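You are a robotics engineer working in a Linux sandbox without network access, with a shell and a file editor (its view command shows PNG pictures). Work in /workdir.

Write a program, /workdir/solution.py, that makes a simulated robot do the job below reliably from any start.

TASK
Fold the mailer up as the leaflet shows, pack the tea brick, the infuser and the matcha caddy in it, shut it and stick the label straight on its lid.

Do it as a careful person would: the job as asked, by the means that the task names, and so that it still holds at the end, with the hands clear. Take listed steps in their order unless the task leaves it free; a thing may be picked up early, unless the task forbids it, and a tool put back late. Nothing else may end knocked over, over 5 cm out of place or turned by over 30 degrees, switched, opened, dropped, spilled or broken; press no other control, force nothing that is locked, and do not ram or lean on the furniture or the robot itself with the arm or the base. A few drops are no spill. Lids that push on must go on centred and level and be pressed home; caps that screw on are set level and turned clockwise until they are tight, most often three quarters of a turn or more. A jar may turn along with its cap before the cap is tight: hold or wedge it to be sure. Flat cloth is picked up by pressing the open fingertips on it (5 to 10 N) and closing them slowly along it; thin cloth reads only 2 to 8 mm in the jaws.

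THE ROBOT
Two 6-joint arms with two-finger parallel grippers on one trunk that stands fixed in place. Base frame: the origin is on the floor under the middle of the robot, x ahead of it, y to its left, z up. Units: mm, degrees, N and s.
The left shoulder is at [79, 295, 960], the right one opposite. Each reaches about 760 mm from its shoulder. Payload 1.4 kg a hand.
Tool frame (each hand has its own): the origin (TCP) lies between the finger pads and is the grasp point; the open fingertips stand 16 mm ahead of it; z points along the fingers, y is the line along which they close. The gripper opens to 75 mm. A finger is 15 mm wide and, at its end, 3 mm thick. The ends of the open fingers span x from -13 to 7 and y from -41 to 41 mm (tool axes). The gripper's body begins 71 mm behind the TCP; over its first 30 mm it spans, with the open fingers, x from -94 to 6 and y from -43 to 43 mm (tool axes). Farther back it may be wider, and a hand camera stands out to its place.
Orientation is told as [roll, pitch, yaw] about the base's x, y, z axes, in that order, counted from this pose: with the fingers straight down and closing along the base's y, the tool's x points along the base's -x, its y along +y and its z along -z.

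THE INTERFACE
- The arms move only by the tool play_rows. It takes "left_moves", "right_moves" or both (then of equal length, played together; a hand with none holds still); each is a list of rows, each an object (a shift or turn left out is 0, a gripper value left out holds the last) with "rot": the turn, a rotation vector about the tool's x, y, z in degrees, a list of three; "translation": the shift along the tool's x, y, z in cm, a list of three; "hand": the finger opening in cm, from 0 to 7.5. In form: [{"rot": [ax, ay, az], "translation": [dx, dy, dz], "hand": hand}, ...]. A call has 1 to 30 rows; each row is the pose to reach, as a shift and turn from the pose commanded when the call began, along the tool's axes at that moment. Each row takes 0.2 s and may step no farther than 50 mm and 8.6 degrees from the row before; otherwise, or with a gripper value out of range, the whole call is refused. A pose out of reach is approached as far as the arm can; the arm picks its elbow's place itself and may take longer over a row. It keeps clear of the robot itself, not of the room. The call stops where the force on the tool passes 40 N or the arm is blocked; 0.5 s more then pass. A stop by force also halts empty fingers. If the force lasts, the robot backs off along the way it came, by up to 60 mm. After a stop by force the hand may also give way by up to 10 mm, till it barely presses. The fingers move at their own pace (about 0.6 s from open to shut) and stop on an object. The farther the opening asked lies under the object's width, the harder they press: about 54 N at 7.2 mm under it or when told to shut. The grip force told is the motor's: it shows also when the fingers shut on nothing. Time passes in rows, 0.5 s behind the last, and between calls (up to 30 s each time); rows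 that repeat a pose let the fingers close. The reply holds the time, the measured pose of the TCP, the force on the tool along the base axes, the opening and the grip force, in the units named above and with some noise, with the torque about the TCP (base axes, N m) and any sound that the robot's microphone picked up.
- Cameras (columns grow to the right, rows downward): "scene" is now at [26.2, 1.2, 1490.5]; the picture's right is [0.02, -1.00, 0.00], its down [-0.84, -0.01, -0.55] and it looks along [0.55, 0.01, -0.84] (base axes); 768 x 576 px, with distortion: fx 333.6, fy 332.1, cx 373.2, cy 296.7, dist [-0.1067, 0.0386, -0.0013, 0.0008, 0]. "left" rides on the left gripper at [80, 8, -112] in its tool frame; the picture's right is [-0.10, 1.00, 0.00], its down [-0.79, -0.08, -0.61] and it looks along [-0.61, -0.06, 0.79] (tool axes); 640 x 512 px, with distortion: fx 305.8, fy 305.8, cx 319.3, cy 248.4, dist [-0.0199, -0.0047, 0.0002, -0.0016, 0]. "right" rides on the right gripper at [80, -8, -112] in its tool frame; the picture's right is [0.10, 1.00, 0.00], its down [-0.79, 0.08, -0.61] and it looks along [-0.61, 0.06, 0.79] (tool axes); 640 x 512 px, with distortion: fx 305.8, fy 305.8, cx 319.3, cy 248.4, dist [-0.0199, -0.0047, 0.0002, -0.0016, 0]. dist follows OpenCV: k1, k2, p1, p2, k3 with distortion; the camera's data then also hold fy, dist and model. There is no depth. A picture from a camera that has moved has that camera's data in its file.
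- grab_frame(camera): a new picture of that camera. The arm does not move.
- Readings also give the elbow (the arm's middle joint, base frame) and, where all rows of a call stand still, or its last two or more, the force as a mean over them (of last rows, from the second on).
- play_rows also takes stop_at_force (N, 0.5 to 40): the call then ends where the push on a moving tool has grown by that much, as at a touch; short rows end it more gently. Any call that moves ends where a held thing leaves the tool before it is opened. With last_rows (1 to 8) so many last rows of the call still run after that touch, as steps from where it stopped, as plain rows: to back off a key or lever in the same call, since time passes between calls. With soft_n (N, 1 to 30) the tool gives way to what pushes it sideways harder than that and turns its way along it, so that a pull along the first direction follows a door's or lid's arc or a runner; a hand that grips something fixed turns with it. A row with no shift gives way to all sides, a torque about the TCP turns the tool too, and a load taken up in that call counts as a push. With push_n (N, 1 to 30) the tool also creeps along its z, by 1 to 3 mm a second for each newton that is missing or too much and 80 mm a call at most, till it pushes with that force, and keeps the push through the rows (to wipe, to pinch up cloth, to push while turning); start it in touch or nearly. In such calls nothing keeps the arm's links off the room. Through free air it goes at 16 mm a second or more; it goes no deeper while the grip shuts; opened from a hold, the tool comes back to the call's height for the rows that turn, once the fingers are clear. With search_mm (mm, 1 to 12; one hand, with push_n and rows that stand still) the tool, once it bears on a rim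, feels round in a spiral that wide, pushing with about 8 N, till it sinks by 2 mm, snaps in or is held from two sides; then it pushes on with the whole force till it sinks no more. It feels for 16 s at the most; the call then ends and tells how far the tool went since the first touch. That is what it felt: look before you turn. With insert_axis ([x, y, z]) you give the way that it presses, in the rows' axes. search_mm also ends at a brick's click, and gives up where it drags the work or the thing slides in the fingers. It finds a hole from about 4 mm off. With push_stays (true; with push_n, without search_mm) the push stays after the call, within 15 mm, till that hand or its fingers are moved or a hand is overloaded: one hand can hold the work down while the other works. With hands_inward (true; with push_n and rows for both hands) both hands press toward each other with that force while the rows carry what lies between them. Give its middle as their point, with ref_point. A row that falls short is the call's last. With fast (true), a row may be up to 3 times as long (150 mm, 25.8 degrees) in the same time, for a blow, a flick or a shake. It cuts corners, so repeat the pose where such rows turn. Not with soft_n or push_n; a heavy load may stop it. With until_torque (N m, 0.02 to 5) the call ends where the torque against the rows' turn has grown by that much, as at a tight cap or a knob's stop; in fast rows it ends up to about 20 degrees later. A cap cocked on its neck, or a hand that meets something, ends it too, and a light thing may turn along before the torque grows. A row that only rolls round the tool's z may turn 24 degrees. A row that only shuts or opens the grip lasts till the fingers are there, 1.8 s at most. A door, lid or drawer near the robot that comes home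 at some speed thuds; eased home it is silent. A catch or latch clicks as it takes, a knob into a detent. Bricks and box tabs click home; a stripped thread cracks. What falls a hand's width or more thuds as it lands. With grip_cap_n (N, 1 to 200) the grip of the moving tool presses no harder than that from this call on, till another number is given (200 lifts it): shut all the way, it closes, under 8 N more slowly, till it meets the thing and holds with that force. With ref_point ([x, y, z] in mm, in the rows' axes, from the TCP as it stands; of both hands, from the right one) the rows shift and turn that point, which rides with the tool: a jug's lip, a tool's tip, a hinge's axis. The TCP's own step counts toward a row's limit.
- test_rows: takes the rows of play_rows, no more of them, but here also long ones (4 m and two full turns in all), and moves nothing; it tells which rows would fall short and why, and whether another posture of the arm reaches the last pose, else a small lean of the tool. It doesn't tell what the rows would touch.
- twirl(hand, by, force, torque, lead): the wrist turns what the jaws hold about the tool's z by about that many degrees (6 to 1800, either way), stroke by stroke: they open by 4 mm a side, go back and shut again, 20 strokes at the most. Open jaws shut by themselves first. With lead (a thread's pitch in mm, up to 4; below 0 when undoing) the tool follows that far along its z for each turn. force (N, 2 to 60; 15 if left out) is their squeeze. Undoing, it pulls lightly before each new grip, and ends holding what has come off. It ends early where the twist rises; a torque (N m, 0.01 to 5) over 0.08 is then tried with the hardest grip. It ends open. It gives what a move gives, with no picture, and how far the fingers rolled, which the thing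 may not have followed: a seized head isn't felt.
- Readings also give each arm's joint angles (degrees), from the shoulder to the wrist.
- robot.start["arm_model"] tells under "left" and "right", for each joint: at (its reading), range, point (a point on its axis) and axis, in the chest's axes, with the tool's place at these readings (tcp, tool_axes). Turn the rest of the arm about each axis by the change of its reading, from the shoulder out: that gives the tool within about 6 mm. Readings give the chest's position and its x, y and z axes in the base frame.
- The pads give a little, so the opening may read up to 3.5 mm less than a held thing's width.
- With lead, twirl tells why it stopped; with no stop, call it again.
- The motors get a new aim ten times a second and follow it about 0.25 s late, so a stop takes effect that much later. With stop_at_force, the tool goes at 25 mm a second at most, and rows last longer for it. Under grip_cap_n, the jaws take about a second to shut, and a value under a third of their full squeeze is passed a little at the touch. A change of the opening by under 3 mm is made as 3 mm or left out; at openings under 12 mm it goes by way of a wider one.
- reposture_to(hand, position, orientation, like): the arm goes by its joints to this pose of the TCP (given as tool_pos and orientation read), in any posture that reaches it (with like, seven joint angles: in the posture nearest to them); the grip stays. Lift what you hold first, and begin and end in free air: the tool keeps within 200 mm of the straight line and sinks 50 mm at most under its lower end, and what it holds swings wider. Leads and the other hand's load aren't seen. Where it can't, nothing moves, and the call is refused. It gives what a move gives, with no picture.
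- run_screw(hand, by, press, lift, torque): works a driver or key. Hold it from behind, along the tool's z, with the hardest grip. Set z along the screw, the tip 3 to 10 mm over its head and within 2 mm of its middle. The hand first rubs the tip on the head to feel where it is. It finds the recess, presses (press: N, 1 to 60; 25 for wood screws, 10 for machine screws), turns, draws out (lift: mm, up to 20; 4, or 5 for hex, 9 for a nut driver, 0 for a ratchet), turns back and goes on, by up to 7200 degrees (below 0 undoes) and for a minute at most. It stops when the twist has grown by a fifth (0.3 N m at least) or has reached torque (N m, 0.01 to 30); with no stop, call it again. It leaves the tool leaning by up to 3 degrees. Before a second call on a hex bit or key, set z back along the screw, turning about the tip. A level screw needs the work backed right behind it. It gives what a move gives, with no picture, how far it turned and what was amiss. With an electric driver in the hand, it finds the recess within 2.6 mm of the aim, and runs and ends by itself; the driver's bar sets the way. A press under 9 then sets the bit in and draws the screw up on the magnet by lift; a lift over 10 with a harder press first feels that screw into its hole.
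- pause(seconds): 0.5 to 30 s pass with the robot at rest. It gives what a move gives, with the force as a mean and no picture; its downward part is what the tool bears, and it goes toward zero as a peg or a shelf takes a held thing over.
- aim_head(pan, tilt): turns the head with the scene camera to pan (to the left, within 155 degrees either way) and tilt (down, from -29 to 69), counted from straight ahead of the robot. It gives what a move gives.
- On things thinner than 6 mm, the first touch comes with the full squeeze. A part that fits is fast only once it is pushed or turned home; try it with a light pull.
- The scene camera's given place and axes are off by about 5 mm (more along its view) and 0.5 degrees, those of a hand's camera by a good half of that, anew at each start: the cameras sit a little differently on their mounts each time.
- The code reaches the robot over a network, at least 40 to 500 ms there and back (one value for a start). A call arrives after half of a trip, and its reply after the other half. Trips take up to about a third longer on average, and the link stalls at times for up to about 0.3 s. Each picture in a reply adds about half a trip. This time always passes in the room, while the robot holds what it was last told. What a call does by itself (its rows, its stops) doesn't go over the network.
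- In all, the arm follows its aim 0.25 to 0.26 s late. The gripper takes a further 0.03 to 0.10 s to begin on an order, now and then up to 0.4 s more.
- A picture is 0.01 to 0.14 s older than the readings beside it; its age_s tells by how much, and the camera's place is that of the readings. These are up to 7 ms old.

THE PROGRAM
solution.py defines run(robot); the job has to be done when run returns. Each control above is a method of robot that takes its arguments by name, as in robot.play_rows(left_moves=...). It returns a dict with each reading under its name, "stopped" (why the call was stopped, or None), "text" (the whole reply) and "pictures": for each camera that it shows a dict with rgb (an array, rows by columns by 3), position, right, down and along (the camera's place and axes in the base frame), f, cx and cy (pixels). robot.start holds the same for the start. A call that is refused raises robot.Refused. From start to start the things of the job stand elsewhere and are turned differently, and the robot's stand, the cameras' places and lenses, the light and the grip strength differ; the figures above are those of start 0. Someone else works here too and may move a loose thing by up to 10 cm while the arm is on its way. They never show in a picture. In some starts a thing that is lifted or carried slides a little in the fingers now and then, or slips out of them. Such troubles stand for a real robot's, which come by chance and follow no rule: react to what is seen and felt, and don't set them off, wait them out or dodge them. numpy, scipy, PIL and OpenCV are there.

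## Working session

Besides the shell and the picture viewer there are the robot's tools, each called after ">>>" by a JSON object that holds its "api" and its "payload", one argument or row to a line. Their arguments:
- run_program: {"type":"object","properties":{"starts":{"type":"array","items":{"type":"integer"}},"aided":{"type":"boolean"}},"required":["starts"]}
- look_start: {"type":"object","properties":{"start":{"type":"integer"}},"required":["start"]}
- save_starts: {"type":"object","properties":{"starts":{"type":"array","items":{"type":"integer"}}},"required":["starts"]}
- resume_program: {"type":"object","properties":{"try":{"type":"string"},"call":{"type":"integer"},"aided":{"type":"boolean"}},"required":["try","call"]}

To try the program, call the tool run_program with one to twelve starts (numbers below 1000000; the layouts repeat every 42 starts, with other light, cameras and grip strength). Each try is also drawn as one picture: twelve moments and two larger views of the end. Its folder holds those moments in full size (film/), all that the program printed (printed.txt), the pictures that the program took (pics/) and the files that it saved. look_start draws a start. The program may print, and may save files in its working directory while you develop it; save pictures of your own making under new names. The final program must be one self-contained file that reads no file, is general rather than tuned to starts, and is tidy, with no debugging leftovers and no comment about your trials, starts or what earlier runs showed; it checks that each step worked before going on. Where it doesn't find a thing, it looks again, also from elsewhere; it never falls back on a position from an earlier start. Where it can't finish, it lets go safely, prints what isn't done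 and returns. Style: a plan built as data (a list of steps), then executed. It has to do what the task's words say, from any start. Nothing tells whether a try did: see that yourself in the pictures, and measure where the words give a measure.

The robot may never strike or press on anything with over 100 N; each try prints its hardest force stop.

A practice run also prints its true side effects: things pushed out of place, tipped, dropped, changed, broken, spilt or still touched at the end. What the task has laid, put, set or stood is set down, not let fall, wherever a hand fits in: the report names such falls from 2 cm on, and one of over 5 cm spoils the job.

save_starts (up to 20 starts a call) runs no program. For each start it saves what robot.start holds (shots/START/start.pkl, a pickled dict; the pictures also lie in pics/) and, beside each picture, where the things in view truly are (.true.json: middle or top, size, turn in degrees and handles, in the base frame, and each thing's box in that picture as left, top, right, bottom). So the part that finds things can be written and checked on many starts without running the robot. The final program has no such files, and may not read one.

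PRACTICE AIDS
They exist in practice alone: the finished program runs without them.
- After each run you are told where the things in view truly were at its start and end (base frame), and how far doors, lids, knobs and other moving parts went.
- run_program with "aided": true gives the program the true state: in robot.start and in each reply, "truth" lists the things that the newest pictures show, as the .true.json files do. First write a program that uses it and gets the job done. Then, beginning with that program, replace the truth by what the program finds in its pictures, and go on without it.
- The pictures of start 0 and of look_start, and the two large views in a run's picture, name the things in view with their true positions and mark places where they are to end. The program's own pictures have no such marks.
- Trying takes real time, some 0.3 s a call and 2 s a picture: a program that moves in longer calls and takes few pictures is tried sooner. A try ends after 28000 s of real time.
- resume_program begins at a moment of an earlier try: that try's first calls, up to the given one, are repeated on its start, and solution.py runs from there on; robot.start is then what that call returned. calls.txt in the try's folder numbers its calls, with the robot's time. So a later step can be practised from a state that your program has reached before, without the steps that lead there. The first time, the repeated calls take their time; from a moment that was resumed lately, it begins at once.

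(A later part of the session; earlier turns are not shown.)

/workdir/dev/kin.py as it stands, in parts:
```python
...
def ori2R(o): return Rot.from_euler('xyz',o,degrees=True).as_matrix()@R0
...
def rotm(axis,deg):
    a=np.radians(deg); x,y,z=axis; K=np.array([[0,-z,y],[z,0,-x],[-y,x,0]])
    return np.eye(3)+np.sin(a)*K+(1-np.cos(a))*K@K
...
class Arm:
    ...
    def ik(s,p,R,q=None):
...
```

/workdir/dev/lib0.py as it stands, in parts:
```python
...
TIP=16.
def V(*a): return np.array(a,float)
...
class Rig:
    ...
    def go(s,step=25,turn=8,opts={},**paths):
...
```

View /tmp/a.png

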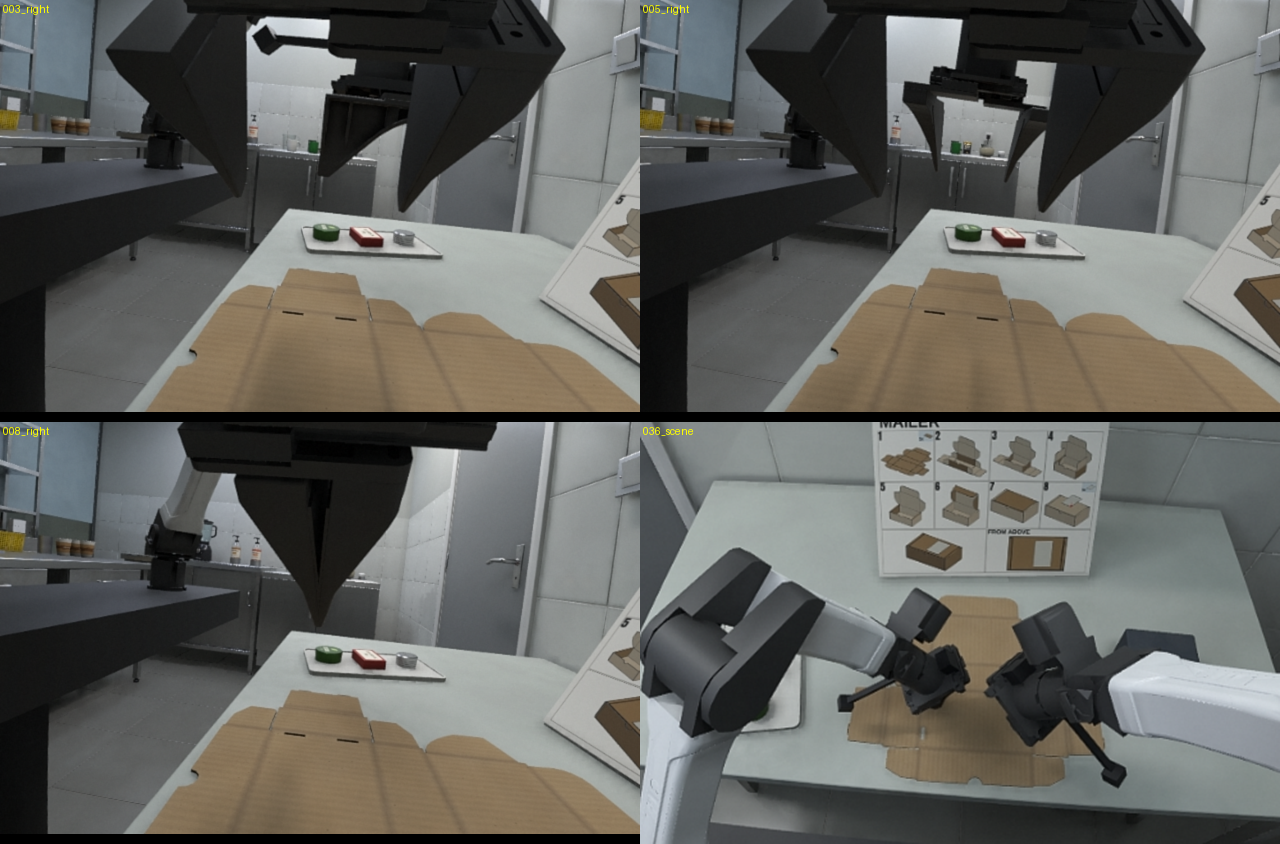

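```bash
cd /workdir/dev; cat > cam.py <<'EOF'
import cv2
class Cam:
    def __init__(s,d):
        s.p=np.array(d['position'],float); s.R=Rot.from_matrix(np.array([d['right'],d['down'],d['along']],float).T).as_matrix()
        s.f=np.array([d['f'],d['fy']]); s.c=np.array([d['cx'],d['cy']]); s.dist=np.array(d['dist'],float); s.rgb=d.get('rgb')
    def project(s,P):
        Q=(np.asarray(P,float)-s.p)@s.R; z=np.maximum(Q[...,2],1); x=Q[...,0]/z; y=Q[...,1]/z
        k1,k2,p1,p2,k3=s.dist; r=np.minimum(x*x+y*y,3); k=1+r*(k1+r*(k2+r*k3))
        return np.stack([x*k+2*p1*x*y+p2*(r+2*x*x),y*k+p1*(r+2*y*y)+2*p2*x*y],-1)*s.f+s.c
    def ray(s,px):
        K=np.array([[s.f[0],0,s.c[0]],[0,s.f[1],s.c[1]],[0,0,1]])
        n=cv2.undistortPointsIter(np.asarray(px,float).reshape(-1,1,2),K,s.dist,None,None,(3,30,1e-6)).reshape(-1,2)
        return np.c_[n,np.ones(len(n))]@s.R.T
    def on_plane(s,px,z):
        d=s.ray(px); return s.p+d*((z-s.p[2])/d[:,2])[:,None]
def load(f):
    import json
    from PIL import Image
    d=json.load(open(f[:-4]+'.json')); d['rgb']=np.array(Image.open(f).convert('RGB')); return Cam(d)
def truth(s):
    import json
    T={}
    for c in ['scene','left','right']:
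        for t in json.load(open(f'/workdir/shots/{s}/pics/000_{c}.true.json'))['things']: T[t['name']]=t
    return T
EOF
cat kin.py cam.py > base.py; cat > t1.py <<'EOF'
from base import *
np.set_printoptions(precision=1,suppress=True,linewidth=150)
from collections import defaultdict
D=defaultdict(list); ims=[]
for s in range(20):
    T=truth(s); c=np.array(T['mailer']['centre']); yaw=T['mailer']['yaw']+90; R=rotm([0,0,1],yaw)
    for n,t in T.items():
        if 'pivot' in t: D[n].append(np.r_[R.T@(t['pivot']-c),R.T@(t['centre']-c)][[0,1,3,4]])
    if s in (1,2,4,8,10):
        C=load(f'/workdir/shots/{s}/pics/000_scene.png')
        u,v=np.meshgrid(np.arange(290,-130,-.5),np.arange(240,-240,-.5),indexing='ij')
        px=C.project(np.stack([u,v,0*u+1.7],-1)@R.T+c).astype(np.float32)
        ims.append(cv2.remap(C.rgb,px[...,0],px[...,1],cv2.INTER_CUBIC).astype(np.float32))
for n,v in sorted(D.items()): print(n,len(v),np.mean(v,0))
# align by homography to first and average
def ch(a): return cv2.GaussianBlur((a[...,0]-a[...,2])/(a.sum(-1)+1),(0,0),2)
out=[ims[2]]
for a in ims[:2]+ims[3:]:
    W=np.eye(2,3,dtype=np.float32)
    _,W=cv2.findTransformECC(cv2.GaussianBlur(ch(ims[2]),(0,0),10),cv2.GaussianBlur(ch(a),(0,0),10),W,cv2.MOTION_AFFINE)
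    _,W=cv2.findTransformECC(ch(ims[2]),ch(a),W,cv2.MOTION_AFFINE); print(np.round(W,3).tolist())
    out.append(cv2.warpAffine(a,W,a.shape[1::-1],flags=cv2.WARP_INVERSE_MAP|cv2.INTER_LINEAR))
m=np.mean(out,0); np.save('/tmp/rect.npy',m)
m=m.astype(np.uint8).copy()
for u in range(-120,290,20):
    cv2.putText(m,str(u),(0,int((290-u)*2)+4),0,.35,(0,0,255))
    for v in range(-220,240,20): cv2.circle(m,(int((240-v)*2),int((290-u)*2)),1,(0,0,255),-1)
for v in range(-220,240,20): cv2.putText(m,str(v),(int((240-v)*2)-10,10),0,.35,(0,0,255))
cv2.imwrite('/tmp/a.png',m[...,::-1])
EOF
python3 t1.py
```

```text
mailer back wall 9 [55.5 -0.4 83.3 -0.2]
mailer front wall 15 [-55.5  -0.3 -82.7  -0.2]
mailer left back ear 3 [ 83.4  89.8  81.7 114.1]
mailer left front ear 14 [-83.9  89.9 -81.7 114.3]
mailer left inner wall 12 [  0.1 155.1   0.1 182.1]
mailer left lid wing 1 [162.9  82.6 165.2 102.7]
mailer left outer wall 14 [  0.   93.2  -0.2 120.9]
mailer left wall top 10 [ -0.  148.2  -0.1 151.7]
mailer lid 1 [110.4   1.1 164.1   0.6]
mailer right back ear 15 [  83.9  -89.9   81.6 -114.5]
mailer right front ear 19 [ -83.8  -90.1  -81.6 -114.3]
mailer right inner wall 19 [  -0.  -155.1   -0.1 -182.2]
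mailer right lid wing 4 [ 162.7  -82.6  165.  -102.5]
mailer right outer wall 19 [  -0.1  -93.4   -0.1 -121.1]
mailer right wall top 18 [  -0.1 -148.4   -0.2 -152. ]
[[1.003000020980835, -0.004999999888241291, 21.297000885009766], [0.007000000216066837, 0.9959999918937683, 25.61400032043457]]
[[1.00600004196167, -0.013000000268220901, 14.427000045776367], [0.014000000432133675, 1.0049999952316284, 10.008999824523926]]
[[1.0089999437332153, 0.00800000037997961, -7.513000011444092], [-0.00800000037997961, 1.003999948501587, -3.0190000534057617]]
[[1.0099999904632568, -0.008999999612569809, 6.14300012588501], [0.009999999776482582, 1.003999948501587, 2.8469998836517334]]
```

View /tmp/a.png

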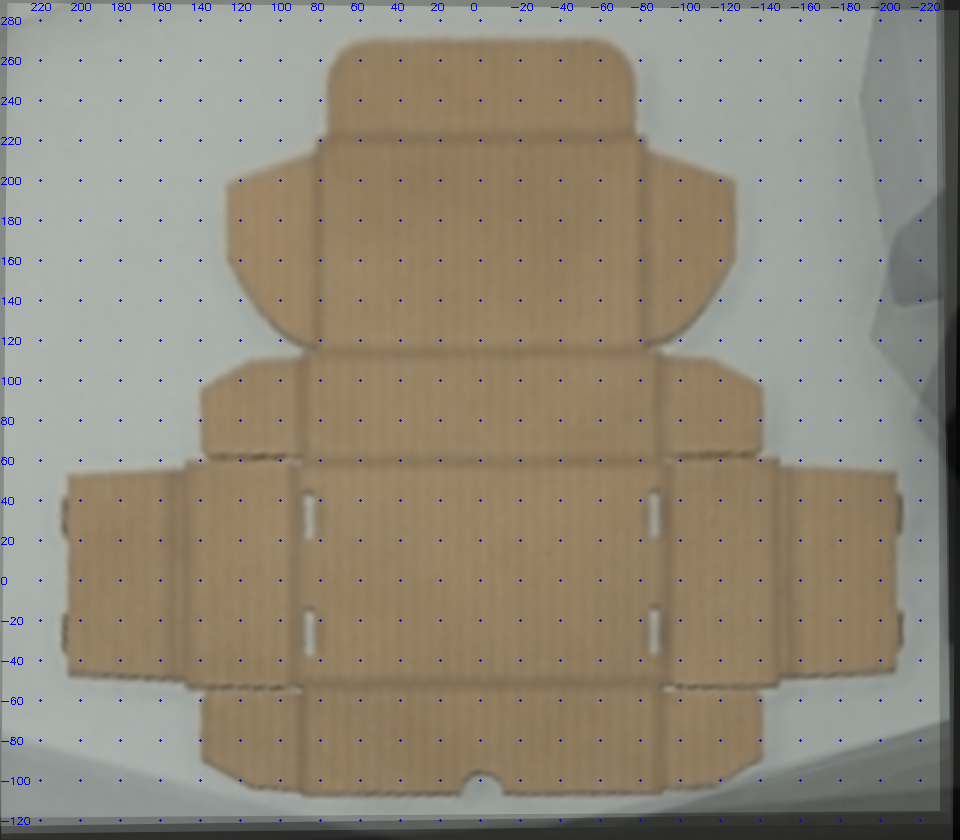

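```bash
cd /workdir; cat > dev/e.py <<'EOF'
def run(robot):
    g=Rig(robot); T={t['name']:t for t in robot.start['truth']}; c=V(*T['mailer']['centre'])
    A={h:Arm(robot.start['arm_model'][h]) for h in ('left','right')}
    park={h:(V(300,s*480,980),ori2R([0,0,0])) for h,s in (('left',1),('right',-1))}
    g.go(step=45,left=[park['left']],right=[park['right']]); robot.grab_frame(camera='scene')
    rng=np.random.default_rng(1); log=[]
    for h,s in (('left',1),('right',-1)):
        poses=[]
        while len(poses)<20:
            yaw=-s*rng.uniform(-10,115); R=rotm([0,0,1],yaw)@ori2R([rng.uniform(-25,25),rng.uniform(-40,5),0])
            p=c+V(rng.uniform(-20,80),rng.uniform(-50,50),rng.uniform(45,120))-rotm([0,0,1],yaw)@V(70,0,0)
            cam=p+R@V(80,0,-128)
            if A[h].ik(p-TIP*R[:,2],R)[1]>8 and cam[0]>210: poses.append((abs(yaw),p,R))
        poses.sort(key=lambda a:a[0])
        g.go(step=45,**{h:[(poses[0][1]+V(0,0,80),poses[0][2])]})
        for _,p,R in poses:
            g.go(step=30,**{h:[(p,R),(p,R),(p,R)]}); r=robot.grab_frame(camera=h)
            log.append(dict(h=h,cmd=g.cmd[h],read={k:v for k,v in g.last.items() if k!='pictures'},pic=r['pictures'][h]))
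        g.go(step=45,**{h:[(p+V(0,0,80),R),park[h]]})
    pickle.dump(dict(log=log,model=robot.start['arm_model'],T=T),open('cal.pkl','wb'))
    print(time.time()-g.t0)
EOF
cat dev/kin.py dev/lib0.py dev/e.py > solution.py
```

```text
(no output)
```

>>> {"api": "run_program", "payload": {
  "starts": [1,9,16],
  "aided": true
}}

```text
start 1: the program ran to its end; ended at 94 s after 86 calls; force stops 0; side effects: none; picture: runs/004_start1/film.png
truly, at the start (base frame, mm): mailer middle [392.0, -33.0, 741.0], turned -89.0 degrees; tea brick middle [466.0, 345.0, 755.0], turned -75.0 degrees; mailer inside top [396.0, -33.0, 743.0], turned -89.0 degrees; infuser middle [546.0, 365.0, 757.0], turned -79.0 degrees; matcha caddy middle [386.0, 338.0, 757.0], turned -79.0 degrees; label middle [458.0, -340.0, 815.0], turned -92.0 degrees; label feeder middle [498.0, -341.0, 777.0], turned -92.0 degrees; mailer right inner wall middle [396.0, -215.0, 741.0], turned to 0.0 degrees (shut 90.0, open 0.0); mailer right wall top middle [395.0, -185.0, 741.0], turned to 0.0 degrees (shut 90.0, open 0.0); order tray middle [470.0, 349.0, 744.0], turned -79.0 degrees; mailer right front ear middle [313.0, -149.0, 741.0], turned to -0.0 degrees (shut 90.0, open 0.0); mailer right outer wall middle [395.0, -154.0, 741.0], turned to -0.0 degrees (shut 90.0, open 0.0); mailer right back ear middle [476.0, -146.0, 741.0], turned to 0.0 degrees (shut 90.0, open 0.0); mailer front wall middle [309.0, -35.0, 741.0], turned to 0.0 degrees (shut 90.0, open 0.0)
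truly, at the end (base frame, mm): mailer middle [392.0, -33.0, 741.0], turned -89.0 degrees; tea brick middle [466.0, 345.0, 755.0], turned -75.0 degrees; mailer inside top [396.0, -33.0, 743.0], turned -89.0 degrees; infuser middle [546.0, 365.0, 757.0], turned -79.0 degrees; matcha caddy middle [386.0, 338.0, 757.0], turned -79.0 degrees; label middle [458.0, -340.0, 815.0], turned -92.0 degrees; order tray middle [470.0, 349.0, 744.0], turned -79.0 degrees; label feeder middle [498.0, -341.0, 777.0], turned -92.0 degrees; mailer right inner wall middle [396.0, -215.0, 741.0], turned to 0.0 degrees (shut 90.0, open 0.0); mailer right wall top middle [395.0, -185.0, 741.0], turned to 0.0 degrees (shut 90.0, open 0.0); mailer right front ear middle [313.0, -149.0, 741.0], turned to -0.0 degrees (shut 90.0, open 0.0); mailer left inner wall middle [388.0, 149.0, 741.0], turned to 0.0 degrees (shut 90.0, open 0.0); mailer right outer wall middle [395.0, -154.0, 741.0], turned to -0.0 degrees (shut 90.0, open 0.0); mailer left wall top middle [388.0, 119.0, 741.0], turned to 0.0 degrees (shut 90.0, open 0.0)
truly, parts that move: mailer right inner wall turns from 90 (shut) to 0 (open) degrees: 0 at the start, 0 to 0 on the way, 0 at the end; mailer right wall top turns from 90 (shut) to 0 (open) degrees: 0 at the start, 0 to 0 on the way, 0 at the end; mailer right front ear turns from 90 (shut) to 0 (open) degrees: -0 at the start, -0 to -0 on the way, -0 at the end; mailer right outer wall turns from 90 (shut) to 0 (open) degrees: -0 at the start, -0 to -0 on the way, -0 at the end; mailer right back ear turns from 90 (shut) to 0 (open) degrees: 0 at the start, 0 to 0 on the way, 0 at the end; mailer front wall turns from 90 (shut) to 0 (open) degrees: 0 at the start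, 0 to 0 on the way, 0 at the end; mailer left inner wall turns from 90 (shut) to 0 (open) degrees: 0 at the start, 0 to 0 on the way, 0 at the end; mailer left wall top turns from 90 (shut) to 0 (open) degrees: 0 at the start, 0 to 0 on the way, 0 at the end
177.06188702583313

start 9: the program ran to its end; ended at 91 s after 86 calls; force stops 0; side effects: none; picture: runs/004_start9/film.png
truly, at the start (base frame, mm): mailer middle [401.0, 38.0, 741.0], turned -87.0 degrees; tea brick middle [457.0, 336.0, 755.0], turned -79.0 degrees; mailer inside top [405.0, 38.0, 743.0], turned -87.0 degrees; infuser middle [538.0, 350.0, 757.0], turned -83.0 degrees; matcha caddy middle [376.0, 334.0, 757.0], turned -83.0 degrees; label middle [418.0, -314.0, 815.0], turned -117.0 degrees; mailer right front ear middle [326.0, -81.0, 741.0], turned to -0.0 degrees (shut 90.0, open 0.0); mailer front wall middle [318.0, 33.0, 741.0], turned to 0.0 degrees (shut 90.0, open 0.0); mailer right outer wall middle [408.0, -83.0, 741.0], turned to -0.0 degrees (shut 90.0, open 0.0); mailer right wall top middle [410.0, -114.0, 741.0], turned to 0.0 degrees (shut 90.0, open 0.0); mailer right inner wall middle [411.0, -144.0, 741.0], turned to 0.0 degrees (shut 90.0, open 0.0); mailer left front ear middle [313.0, 147.0, 741.0], turned to -0.0 degrees (shut 90.0, open 0.0); mailer left inner wall middle [390.0, 220.0, 741.0], turned to 0.0 degrees (shut 90.0, open 0.0); mailer left wall top middle [392.0, 189.0, 741.0], turned to 0.0 degrees (shut 90.0, open 0.0); mailer right back ear middle [489.0, -72.0, 741.0], turned to 0.0 degrees (shut 90.0, open 0.0); mailer left outer wall middle [394.0, 158.0, 741.0], turned to -0.0 degrees (shut 90.0, open 0.0)
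truly, at the end (base frame, mm): mailer middle [401.0, 38.0, 741.0], turned -87.0 degrees; tea brick middle [457.0, 336.0, 755.0], turned -79.0 degrees; mailer inside top [405.0, 38.0, 743.0], turned -87.0 degrees; infuser middle [538.0, 350.0, 757.0], turned -83.0 degrees; matcha caddy middle [376.0, 334.0, 757.0], turned -83.0 degrees; label middle [418.0, -314.0, 815.0], turned -117.0 degrees; label feeder middle [454.0, -332.0, 777.0], turned -117.0 degrees; order tray middle [461.0, 340.0, 744.0], turned -83.0 degrees; mailer left inner wall middle [390.0, 220.0, 741.0], turned to 0.0 degrees (shut 90.0, open 0.0); mailer left wall top middle [392.0, 189.0, 741.0], turned to 0.0 degrees (shut 90.0, open 0.0); mailer left front ear middle [313.0, 147.0, 741.0], turned to -0.0 degrees (shut 90.0, open 0.0); mailer left outer wall middle [394.0, 158.0, 741.0], turned to -0.0 degrees (shut 90.0, open 0.0); mailer right inner wall middle [411.0, -144.0, 741.0], turned to 0.0 degrees (shut 90.0, open 0.0); mailer left back ear middle [476.0, 156.0, 741.0], turned to 0.0 degrees (shut 90.0, open 0.0)
truly, parts that move: mailer right front ear turns from 90 (shut) to 0 (open) degrees: -0 at the start, -0 to -0 on the way, -0 at the end; mailer front wall turns from 90 (shut) to 0 (open) degrees: 0 at the start, 0 to 0 on the way, 0 at the end; mailer right outer wall turns from 90 (shut) to 0 (open) degrees: -0 at the start, -0 to -0 on the way, -0 at the end; mailer right wall top turns from 90 (shut) to 0 (open) degrees: 0 at the start, 0 to 0 on the way, 0 at the end; mailer right inner wall turns from 90 (shut) to 0 (open) degrees: 0 at the start, 0 to 0 on the way, 0 at the end; mailer left front ear turns from 90 (shut) to 0 (open) degrees: -0 at the start, -0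 to -0 on the way, -0 at the end; mailer left inner wall turns from 90 (shut) to 0 (open) degrees: 0 at the start, 0 to 0 on the way, 0 at the end; mailer left wall top turns from 90 (shut) to 0 (open) degrees: 0 at the start, 0 to 0 on the way, 0 at the end
188.7722132205963

start 16: the program ran to its end; ended at 102 s after 86 calls; force stops 0; side effects: none; picture: runs/004_start16/film.png
truly, at the start (base frame, mm): mailer middle [342.0, 9.0, 741.0], turned -108.0 degrees; tea brick middle [396.0, 303.0, 755.0], turned -76.0 degrees; mailer inside top [346.0, 8.0, 743.0], turned -108.0 degrees; infuser middle [477.0, 321.0, 757.0], turned -80.0 degrees; matcha caddy middle [315.0, 299.0, 757.0], turned -80.0 degrees; label middle [403.0, -376.0, 815.0], turned -63.0 degrees; order tray middle [400.0, 308.0, 744.0], turned -80.0 degrees; mailer left front ear middle [300.0, 143.0, 741.0], turned to -0.0 degrees (shut 90.0, open 0.0); mailer left inner wall middle [399.0, 182.0, 741.0], turned to 0.0 degrees (shut 90.0, open 0.0); mailer left wall top middle [390.0, 153.0, 741.0], turned to 0.0 degrees (shut 90.0, open 0.0); mailer right front ear middle [229.0, -74.0, 741.0], turned to -0.0 degrees (shut 90.0, open 0.0); mailer left outer wall middle [380.0, 124.0, 741.0], turned to -0.0 degrees (shut 90.0, open 0.0); mailer right outer wall middle [304.0, -106.0, 741.0], turned to -0.0 degrees (shut 90.0, open 0.0); mailer right wall top middle [294.0, -135.0, 741.0], turned to 0.0 degrees (shut 90.0, open 0.0); mailer front wall middle [264.0, 35.0, 741.0], turned to 0.0 degrees (shut 90.0, open 0.0); mailer right inner wall middle [285.0, -164.0, 741.0], turned to 0.0 degrees (shut 90.0, open 0.0)
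truly, at the end (base frame, mm): mailer middle [342.0, 9.0, 741.0], turned -108.0 degrees; tea brick middle [396.0, 303.0, 755.0], turned -76.0 degrees; mailer inside top [346.0, 8.0, 743.0], turned -108.0 degrees; infuser middle [477.0, 321.0, 757.0], turned -80.0 degrees; matcha caddy middle [315.0, 299.0, 757.0], turned -80.0 degrees; label middle [403.0, -376.0, 815.0], turned -63.0 degrees; label feeder middle [438.0, -358.0, 777.0], turned -63.0 degrees; order tray middle [400.0, 308.0, 744.0], turned -80.0 degrees; mailer left inner wall middle [399.0, 182.0, 741.0], turned to 0.0 degrees (shut 90.0, open 0.0); mailer right inner wall middle [285.0, -164.0, 741.0], turned to 0.0 degrees (shut 90.0, open 0.0); mailer left front ear middle [300.0, 143.0, 741.0], turned to -0.0 degrees (shut 90.0, open 0.0); mailer left wall top middle [390.0, 153.0, 741.0], turned to 0.0 degrees (shut 90.0, open 0.0); mailer right wall top middle [294.0, -135.0, 741.0], turned to 0.0 degrees (shut 90.0, open 0.0); mailer left outer wall middle [380.0, 124.0, 741.0], turned to -0.0 degrees (shut 90.0, open 0.0); mailer right back ear middle [384.0, -125.0, 741.0], turned to 0.0 degrees (shut 90.0, open 0.0)
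truly, parts that move: mailer left front ear turns from 90 (shut) to 0 (open) degrees: -0 at the start, -0 to -0 on the way, -0 at the end; mailer left inner wall turns from 90 (shut) to 0 (open) degrees: 0 at the start, 0 to 0 on the way, 0 at the end; mailer left wall top turns from 90 (shut) to 0 (open) degrees: 0 at the start, 0 to 0 on the way, 0 at the end; mailer right front ear turns from 90 (shut) to 0 (open) degrees: -0 at the start, -0 to -0 on the way, -0 at the end; mailer left outer wall turns from 90 (shut) to 0 (open) degrees: -0 at the start, -0 to -0 on the way, -0 at the end; mailer right outer wall turns from 90 (shut) to 0 (open) degrees: -0 at the start, -0 to -0 on the way, -0 at the end; mailer right wall top turns from 90 (shut) to 0 (open) degrees: 0 at the start, 0 to 0 on the way, 0 at the end; mailer front wall turns from 90 (shut) to 0 (open) degrees: 0 at the start, 0 to 0 on the way, 0 at the end
   NOTE ['left hand out of reach, approached as far as the arm can: row 12 (row 12: joint 4 at its end (1 is at the shoulder); short by 10.0 mm and 0.0 degrees)']
184.7194218635559
```

```bash
cd /workdir/dev; cat > fit.py <<'EOF'
HALF=[(-100,0),(-101.5,5.5),(-105,9.5),(-110,11.5),(-110,90),(-108,90),(-106.5,116),(-93,140),(-62,140),(-58,136),(-56.5,137),(-56.5,148),(-53.5,148),(-50.5,207),
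 (-38,207),(-37,210),(-21,210),(-20,207),(20,207),(21,210),(37,210),(38,207),(50.5,207),(53.5,148),(56.5,148),(56.5,137),(58,136),(62,140),(93,140),(106.5,116),(108,90),(110,90),(110.5,82),(113,84),(120,100),(132,112),(157,127),(195,127),(210,83),(218,82),(218,77),(245,77),(253.4,75.3),(260.6,70.6),(265.3,63.4),(267,55),(267,0)]
OUT=np.array(HALF+[(u,-v) for u,v in HALF[-2:0:-1]],float)
EOF
cat kin.py cam.py fit.py > base.py; cat > t2.py <<'EOF'
from base import *
D=pickle.load(open('../runs/004_start1/cal.pkl','rb')); T=D['T']; c=np.array(T['mailer']['centre']); R=rotm([0,0,1],T['mailer']['yaw']+90)
ims=[]
for i in (1,8,17,21,29,37):
    C=Cam(D['log'][i]['pic']); a=C.rgb.copy()
    px=C.project(np.c_[OUT,np.full(len(OUT),1.7)]@R.T+c)
    cv2.polylines(a,[px.round().astype(np.int32)],True,(255,0,0),1); ims.append(a[::-1,::-1][100:])
cv2.imwrite('/tmp/a.png',np.vstack([np.hstack(ims[i:i+2]) for i in (0,2,4)])[...,::-1])
EOF
python3 t2.py
```

```text
(no output)
```

View /tmp/a.png

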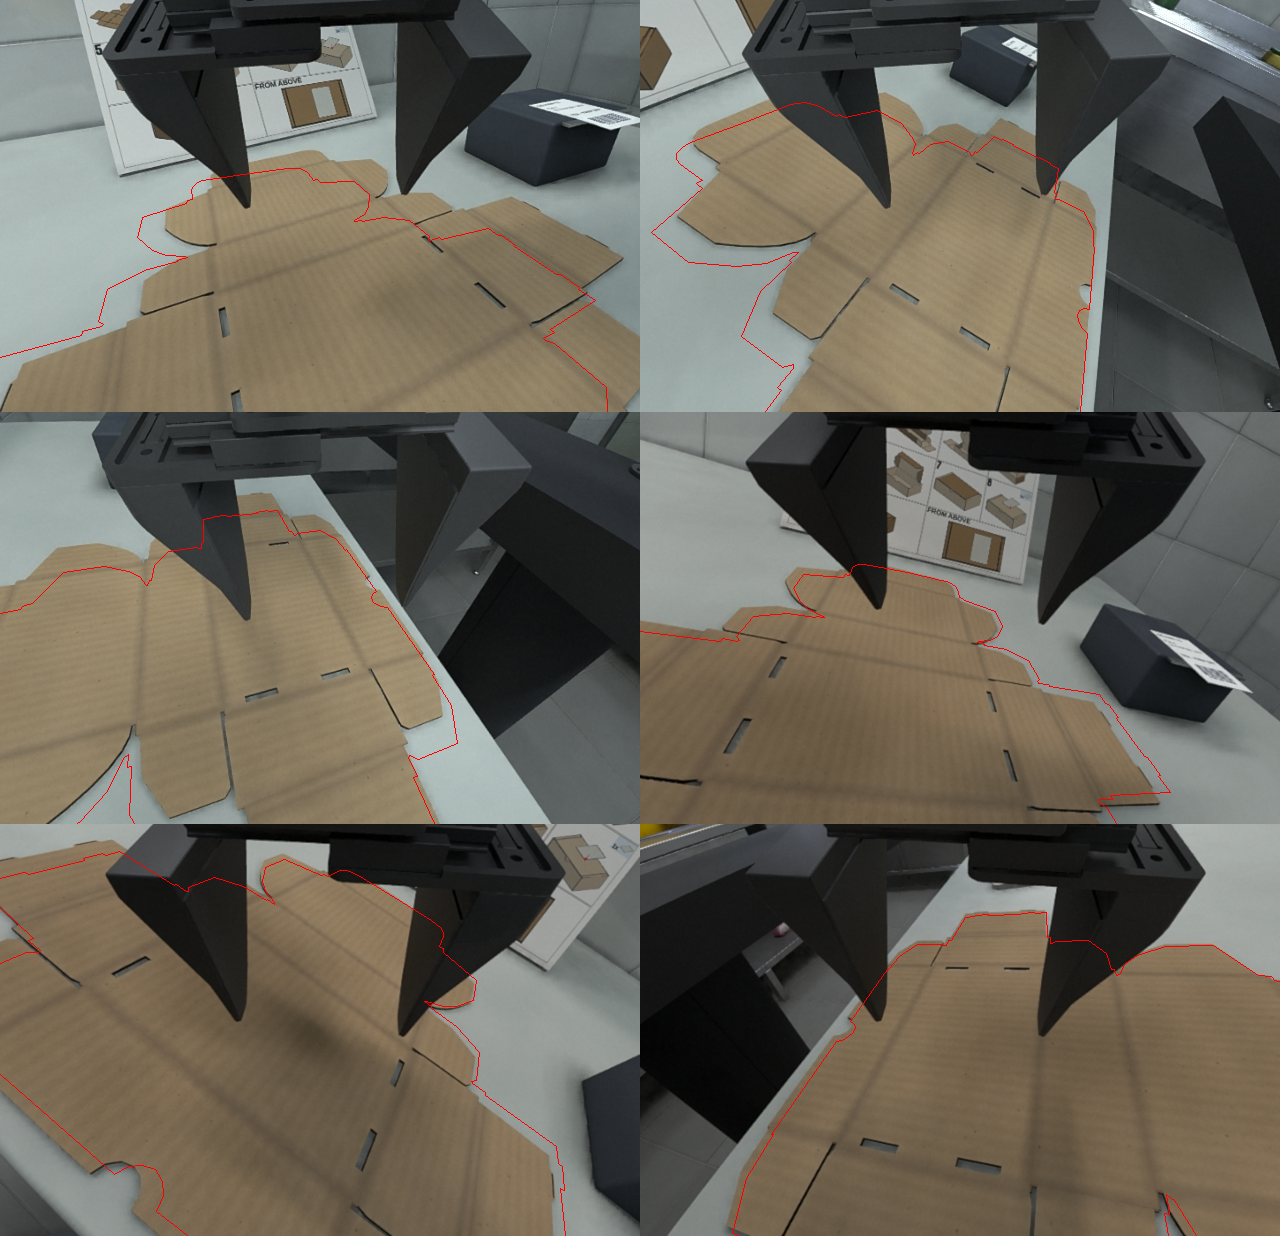

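```bash
cd /workdir/dev; cat >> fit.py <<'EOF'
from scipy import ndimage
from scipy.optimize import least_squares
from scipy.spatial import cKDTree
SLOTS=[np.array([(a*17,b*83.5),(a*41,b*83.5),(a*41,b*89),(a*17,b*89)],float)[::-a*b] for a in (1,-1) for b in (1,-1)]
def dense(polys,step=.5):
    P=[];N=[]
    for poly in polys:
        for a,b in zip(poly,np.roll(poly,-1,0)):
            L=np.linalg.norm(b-a); k=max(1,int(L/step)); d=(b-a)/L
            P.append(a+np.outer((np.arange(k)+.5)/k,b-a)); N.append(np.tile([-d[1],d[0]],(k,1)))
    return np.vstack(P),np.vstack(N)
MP,MN=dense([OUT]+[s[::-1] for s in SLOTS]); TREE=cKDTree(MP)
def sample(img,px): return ndimage.map_coordinates(img,[px[...,1],px[...,0]],order=1,mode='nearest')
def card_edges(rgb):
    a=cv2.GaussianBlur(rgb.astype(np.float32),(0,0),.7); s=a.sum(-1)/3
    warm=a[...,0]-a[...,2]; rel=warm/(s+25)
    m=((rel>.17)&(s>35)&(a[...,1]>.62*a[...,0])&(a[...,1]<a[...,0])).astype(np.uint8)
    n,lab,st,_=cv2.connectedComponentsWithStats(cv2.morphologyEx(m,cv2.MORPH_OPEN,np.ones((2,2))))
    m=(lab==1+st[1:,4].argmax()).astype(np.uint8); level=np.median(s[m>0])
    px=np.vstack([c[:,0] for c in cv2.findContours(m,cv2.RETR_LIST,cv2.CHAIN_APPROX_NONE)[0]]).astype(float)
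    px=px[(px>4).all(1)&(px<np.array(m.shape[::-1])-5).all(1)]
    w=cv2.GaussianBlur(warm,(0,0),1.2); g=-np.c_[sample(cv2.Sobel(w,cv2.CV_32F,1,0),px),sample(cv2.Sobel(w,cv2.CV_32F,0,1),px)]
    g/=np.linalg.norm(g,axis=1)[:,None]+1e-9
    t=np.arange(-3.5,3.6,.5); prof=sample(warm,px[:,None]+t[:,None]*g[:,None])
    hi=prof[:,:2].mean(1); lo=prof[:,-2:].mean(1)
    off=t[0]-.25+.5*np.clip((prof-lo[:,None])/(hi-lo+1e-6)[:,None],0,1).sum(1)
    out=sample(s,px[:,None]+np.array([3,5,8.])[:,None]*g[:,None]).max(1)
    ok=(hi-lo>.6*np.median(warm[m>0]))&(out>.75*level)
    return (px+off[:,None]*g)[ok],g[ok]
import copy
def moved(C,x,pivot):
    D=copy.copy(C); Q=Rot.from_rotvec(x[3:],degrees=True).as_matrix(); D.R=Q@C.R; D.p=pivot+Q@(C.p-pivot)+x[:3]; return D
def match(C,px,g,c,R):
    q=((C.on_plane(px,c[2])-c)@R)[:,:2]; tq=((C.on_plane(px+np.c_[-g[:,1],g[:,0]],c[2])-c)@R)[:,:2]-q
    n=np.c_[-tq[:,1],tq[:,0]]; n/=np.linalg.norm(n,axis=1)[:,None]
    return q,n
def fit_cam(C,c,R):
    px,g=card_edges(C.rgb); x=np.zeros(6); piv=C.p
    for scale in (30,20,12,8,5,3,2,1,.7,.5,.5):
        D=moved(C,x,piv); q,n=match(D,px,g,c,R)
        w=min(scale,10)*1.5; d,i=cKDTree(np.c_[MP,w*MN]).query(np.c_[q,w*n])
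        ok=(d<3*scale+3)
        P=np.c_[MP[i[ok]],np.zeros(ok.sum())]@R.T+c; Tn=np.c_[-MN[i[ok],1],MN[i[ok],0],np.zeros(ok.sum())]@R.T
        e=D.project(P+Tn)-D.project(P); e=np.c_[-e[:,1],e[:,0]]; e/=np.linalg.norm(e,axis=1)[:,None]
        r=least_squares(lambda x:np.r_[((moved(C,x,piv).project(P)-px[ok])*e).sum(1),np.tile(x/[10,10,10,4,4,4]*scale*.3,int(scale*3))],x,loss='cauchy',f_scale=scale,max_nfev=5); x=r.x
    return moved(C,x,piv),x,np.median(np.abs(r.fun)),(np.abs(r.fun)<1).sum()/len(px),(P,px[ok],e)
EOF
cat kin.py cam.py fit.py > base.py; cat > t3.py <<'EOF'
from base import *
np.set_printoptions(precision=1,suppress=True,linewidth=150)
u,v=np.meshgrid(np.arange(275,-115,-.25),np.arange(215,-215.1,-.25),indexing='ij'); S=0;W=0; out=[]
for s in (1,9,16):
  D=pickle.load(open(f'../runs/004_start{s}/cal.pkl','rb')); T=D['T']; c=np.array(T['mailer']['centre'])+[0,0,1.8]
  a=np.array(T['mailer right inner wall']['centre'])-c; R=rotm([0,0,1],np.degrees(np.arctan2(a[1],a[0]))+90)
  for i,L in enumerate(D['log']):
    C=Cam(L['pic']); F,x,med,fr,m=fit_cam(C,c,R); h=L['h']
    Rt=ori2R(L['read'][h+'_orientation']); tip=np.array(L['read'][h+'_tool_pos'])+16*Rt[:,2]
    dt=F.p+F.R@C.R.T@(tip-C.p)-tip
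    if s==1: print(s,h[0],i,x,'tip',dt,'tool rot',Rt.T@x[3:],round(med,2),round(fr,2))
    out.append(dict(s=s,h=h,x=x,dt=dt,fr=fr,m=m,read=L['read'],cmd=L['cmd'],pic={k:v for k,v in L['pic'].items() if k!='rgb'},model=D['model'][h]))
    if fr>.6:
        P=np.stack([u,v,0*u],-1)@R.T+c; px=F.project(P).astype(np.float32)
        im=cv2.remap(C.rgb,px[...,0],px[...,1],cv2.INTER_LINEAR).astype(np.float32)
        good=cv2.erode((cv2.medianBlur(C.rgb[...,0].copy(),15)>75).astype(np.float32),np.ones((5,5)))
        w=cv2.remap(good,px[...,0],px[...,1],cv2.INTER_NEAREST)*((F.p[2]-c[2])/np.linalg.norm(P-F.p,axis=-1)**3*1e4)**2
        S=S+im*w[...,None]; W=W+w
pickle.dump(out,open('calfit.pkl','wb'))
m=((S+S[:,::-1])/(W+W[:,::-1]+1e-9)[...,None])[:,:861]; np.save('/tmp/rect.npy',m)
EOF
time python3 t3.py; cat > t4.py <<'EOF'
from base import *
m=np.load('/tmp/rect.npy').astype(np.uint8).transpose(1,0,2)[:,::-1].copy()
f=lambda u,v:(int(round((u+114.75)*4)),int(round((215-v)*4)))
for u in range(-110,280,10):
    cv2.putText(m,str(u),(f(u,0)[0]-10,10),0,.35,(0,0,255))
    for v in range(0,220,10): cv2.circle(m,f(u,v),1,(0,0,255),-1)
for v in range(0,220,10): cv2.putText(m,str(v),(1530,f(0,v)[1]+4),0,.35,(0,0,255))
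for p in MP[::3]: cv2.circle(m,f(*p),0,(255,0,0),-1)
cv2.imwrite('/tmp/a.png',m[...,::-1])
EOF
python3 t4.py
```

```text
1 l 0 [ 6.7 12.5  1.1  5.2  1.8 -0.8] tip [ 4.1 18.6 -2.6] tool rot [-4.3  1.8  3. ] 0.23 0.76
1 l 1 [ 5.4 14.4 -1.4  5.   1.8 -0.9] tip [ 2.4 18.9 -9.3] tool rot [-3.4  3.1  2.7] 0.25 0.92
1 l 2 [ 7.4  7.1  5.7  4.1  2.4 -1.2] tip [ 1.  14.  -1.8] tool rot [-3.3  3.5  0.1] 0.34 0.67
1 l 3 [ 7.7 10.2  2.5  4.8  1.6 -0.9] tip [ 3.6 18.6 -4.2] tool rot [-4.   3.   0.7] 0.35 0.87
1 l 4 [ 7.5  8.9  5.5  4.   2.4 -0.9] tip [ 1.9 14.6 -3.8] tool rot [-2.4  4.1 -0.2] 0.22 0.75
1 l 5 [ 9.6 15.5  2.7  5.4  1.1 -0.8] tip [ 7.5 21.2 -3.9] tool rot [-3.2  3.1  3.3] 0.29 0.88
1 l 6 [ 8.1 11.7  4.6  4.8  2.  -0.7] tip [ 4.2 17.4 -5.8] tool rot [-0.8  4.6  2.4] 0.33 0.73
1 l 7 [ 7.9 13.5  2.2  5.   1.9 -0.3] tip [ 5.3 18.4 -8.4] tool rot [-1.   4.4  2.9] 0.28 0.81
1 l 8 [10.5  8.1  7.   3.6  2.2 -1.2] tip [ 4.3 14.1 -0.6] tool rot [-0.   4.4 -0.1] 0.34 0.84
1 l 9 [13.1  9.4  8.9  4.8  1.8 -1. ] tip [ 8.1 18.2  1.1] tool rot [-0.4  4.6  2.4] 0.36 0.76
1 l 10 [13.2  6.3  8.8  3.8  1.8 -1.4] tip [ 7.2 14.2  2.9] tool rot [0.1 4.4 0.5] 0.34 0.88
1 l 11 [ 8.9 11.5  0.5  3.9  2.2 -0.5] tip [ 5.3 15.5 -9.7] tool rot [ 1.3  4.4 -0.3] 0.19 0.71
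1 l 12 [13.  10.9  5.   3.9  1.9 -0.7] tip [ 8.6 16.8 -2.9] tool rot [ 1.2  4.2 -0.8] 0.21 0.72
1 l 13 [11.9  7.5  5.4  3.2  2.2 -0.9] tip [ 6.8 12.3 -0.9] tool rot [ 1.7  3.5 -0.8] 0.36 0.71
1 l 14 [12.9  8.2  6.1  4.3  2.3 -0.6] tip [ 7.4 16.3 -2.4] tool rot [2.5 4.  1.5] 0.37 0.72
1 l 15 [13.1  5.8  6.5  3.8  2.2 -1.1] tip [ 7.1 13.1  0.5] tool rot [2.6 3.7 0.2] 0.35 0.8
1 l 16 [14.7  6.3  6.7  4.1  2.2 -0.9] tip [ 8.5 15.2  1.2] tool rot [2.9 3.6 1.2] 0.35 0.77
1 l 17 [14.3  4.2  4.8  3.8  2.1 -1.2] tip [ 8.2 12.2  0. ] tool rot [3.  3.3 0.3] 0.33 0.82
1 l 18 [12.   8.5  1.3  3.9  2.  -0.5] tip [ 7.4 15.9 -5.2] tool rot [3.2 3.1 0.2] 0.25 0.87
1 l 19 [12.4  2.4  3.6  3.9  2.5 -1. ] tip [ 5.6 10.8 -1.9] tool rot [3.8 2.5 1.3] 0.31 0.84
1 r 20 [ 3.4 -4.1 -3.8 -1.7 -0.6  1. ] tip [ 3.2 -4.8 -4.4] tool rot [ 1.4  0.  -1.6] 0.31 0.86
1 r 21 [ 4.6 -3.7 -3.4 -2.4  0.3  0.6] tip [ 4.7 -5.  -2.4] tool rot [ 1.8 -0.4 -1.8] 0.23 0.89
1 r 22 [ 3.  -3.4 -2.9 -2.5 -0.   0.9] tip [ 3.  -3.6 -2.9] tool rot [ 1.5 -0.1 -2.2] 0.24 0.93
1 r 23 [ 2.5 -1.1 -2.7 -1.6  0.1  1.3] tip [ 3.1 -2.  -1.9] tool rot [ 1.4 -0.4 -1.4] 0.29 0.87
1 r 24 [ 4.5 -3.5 -3.9 -2.1 -0.1  1.1] tip [ 4.8 -5.  -3.4] tool rot [ 1.7 -0.2 -1.6] 0.32 0.86
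1 r 25 [ 4.  -5.2 -2.6 -2.   0.1  1.4] tip [ 3.6 -5.1 -3.2] tool rot [ 1.2  0.1 -2.1] 0.19 0.82
1 r 26 [ 3.2 -3.4 -2.2 -2.3 -0.1  1.1] tip [ 2.8 -3.4 -3.1] tool rot [ 1.3  0.2 -2.2] 0.17 0.94
1 r 27 [ 3.1 -1.5 -3.3 -1.3 -0.8  1.2] tip [ 2.9 -2.4 -4.1] tool rot [ 1.4  0.2 -1.4] 0.26 0.85
1 r 28 [ 4.8 -3.9 -1.4 -1.8  0.   1.1] tip [ 4.2 -4.7 -2.4] tool rot [ 1.2  0.4 -1.6] 0.2 0.86
1 r 29 [ 6.  -3.  -1.6 -1.7  0.1  1.2] tip [ 5.6 -4.2 -2.1] tool rot [ 1.3  0.3 -1.6] 0.31 0.82
1 r 30 [ 3.8 -1.9 -1.8 -1.5 -0.6  0.9] tip [ 2.5 -1.7 -3.7] tool rot [ 0.7  0.8 -1.6] 0.21 0.93
1 r 31 [ 5.1 -4.  -2.2 -2.  -0.7  0.8] tip [ 4.5 -4.3 -4.2] tool rot [ 1.1  0.7 -1.9] 0.21 0.92
1 r 32 [ 3.7 -0.4 -0.6 -1.2 -0.6  1. ] tip [ 2.4 -0.3 -2.2] tool rot [ 0.5  0.7 -1.4] 0.19 0.9
1 r 33 [ 3.4 -0.4 -0.6 -0.7 -0.5  0.9] tip [ 2.5 -1.3 -1.8] tool rot [ 0.4  0.6 -1. ] 0.25 0.92
1 r 34 [ 4.2  0.3 -0.6 -1.  -0.5  1.1] tip [ 2.  -0.1 -2.8] tool rot [-0.   0.9 -1.3] 0.15 0.98
1 r 35 [ 1.8  2.5 -0.1 -0.5 -0.4  0.9] tip [ 0.2  2.1 -1.2] tool rot [-0.1  0.4 -1. ] 0.27 0.88
1 r 36 [ 3.  -1.2 -0.1 -1.2 -0.4  0.6] tip [ 1.8 -2.  -2.8] tool rot [-0.1  0.9 -1.1] 0.18 0.86
1 r 37 [ 4.9  0.9 -1.3 -0.3 -0.3  0.9] tip [ 3.8 -0.3 -2.1] tool rot [ 0.   0.5 -0.9] 0.26 0.81
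1 r 38 [ 3.1  3.  -0.5 -0.1 -0.5  0.9] tip [ 1.7  2.  -1.2] tool rot [-0.1  0.3 -1. ] 0.25 0.71
1 r 39 [ 3.2  1.6 -1.5 -1.1  0.2  1.1] tip [ 1.2 -1.2 -3. ] tool rot [-0.7  0.7 -1.2] 0.26 0.85
real	1m40.601s
user	1m27.176s
sys	0m17.056s
```

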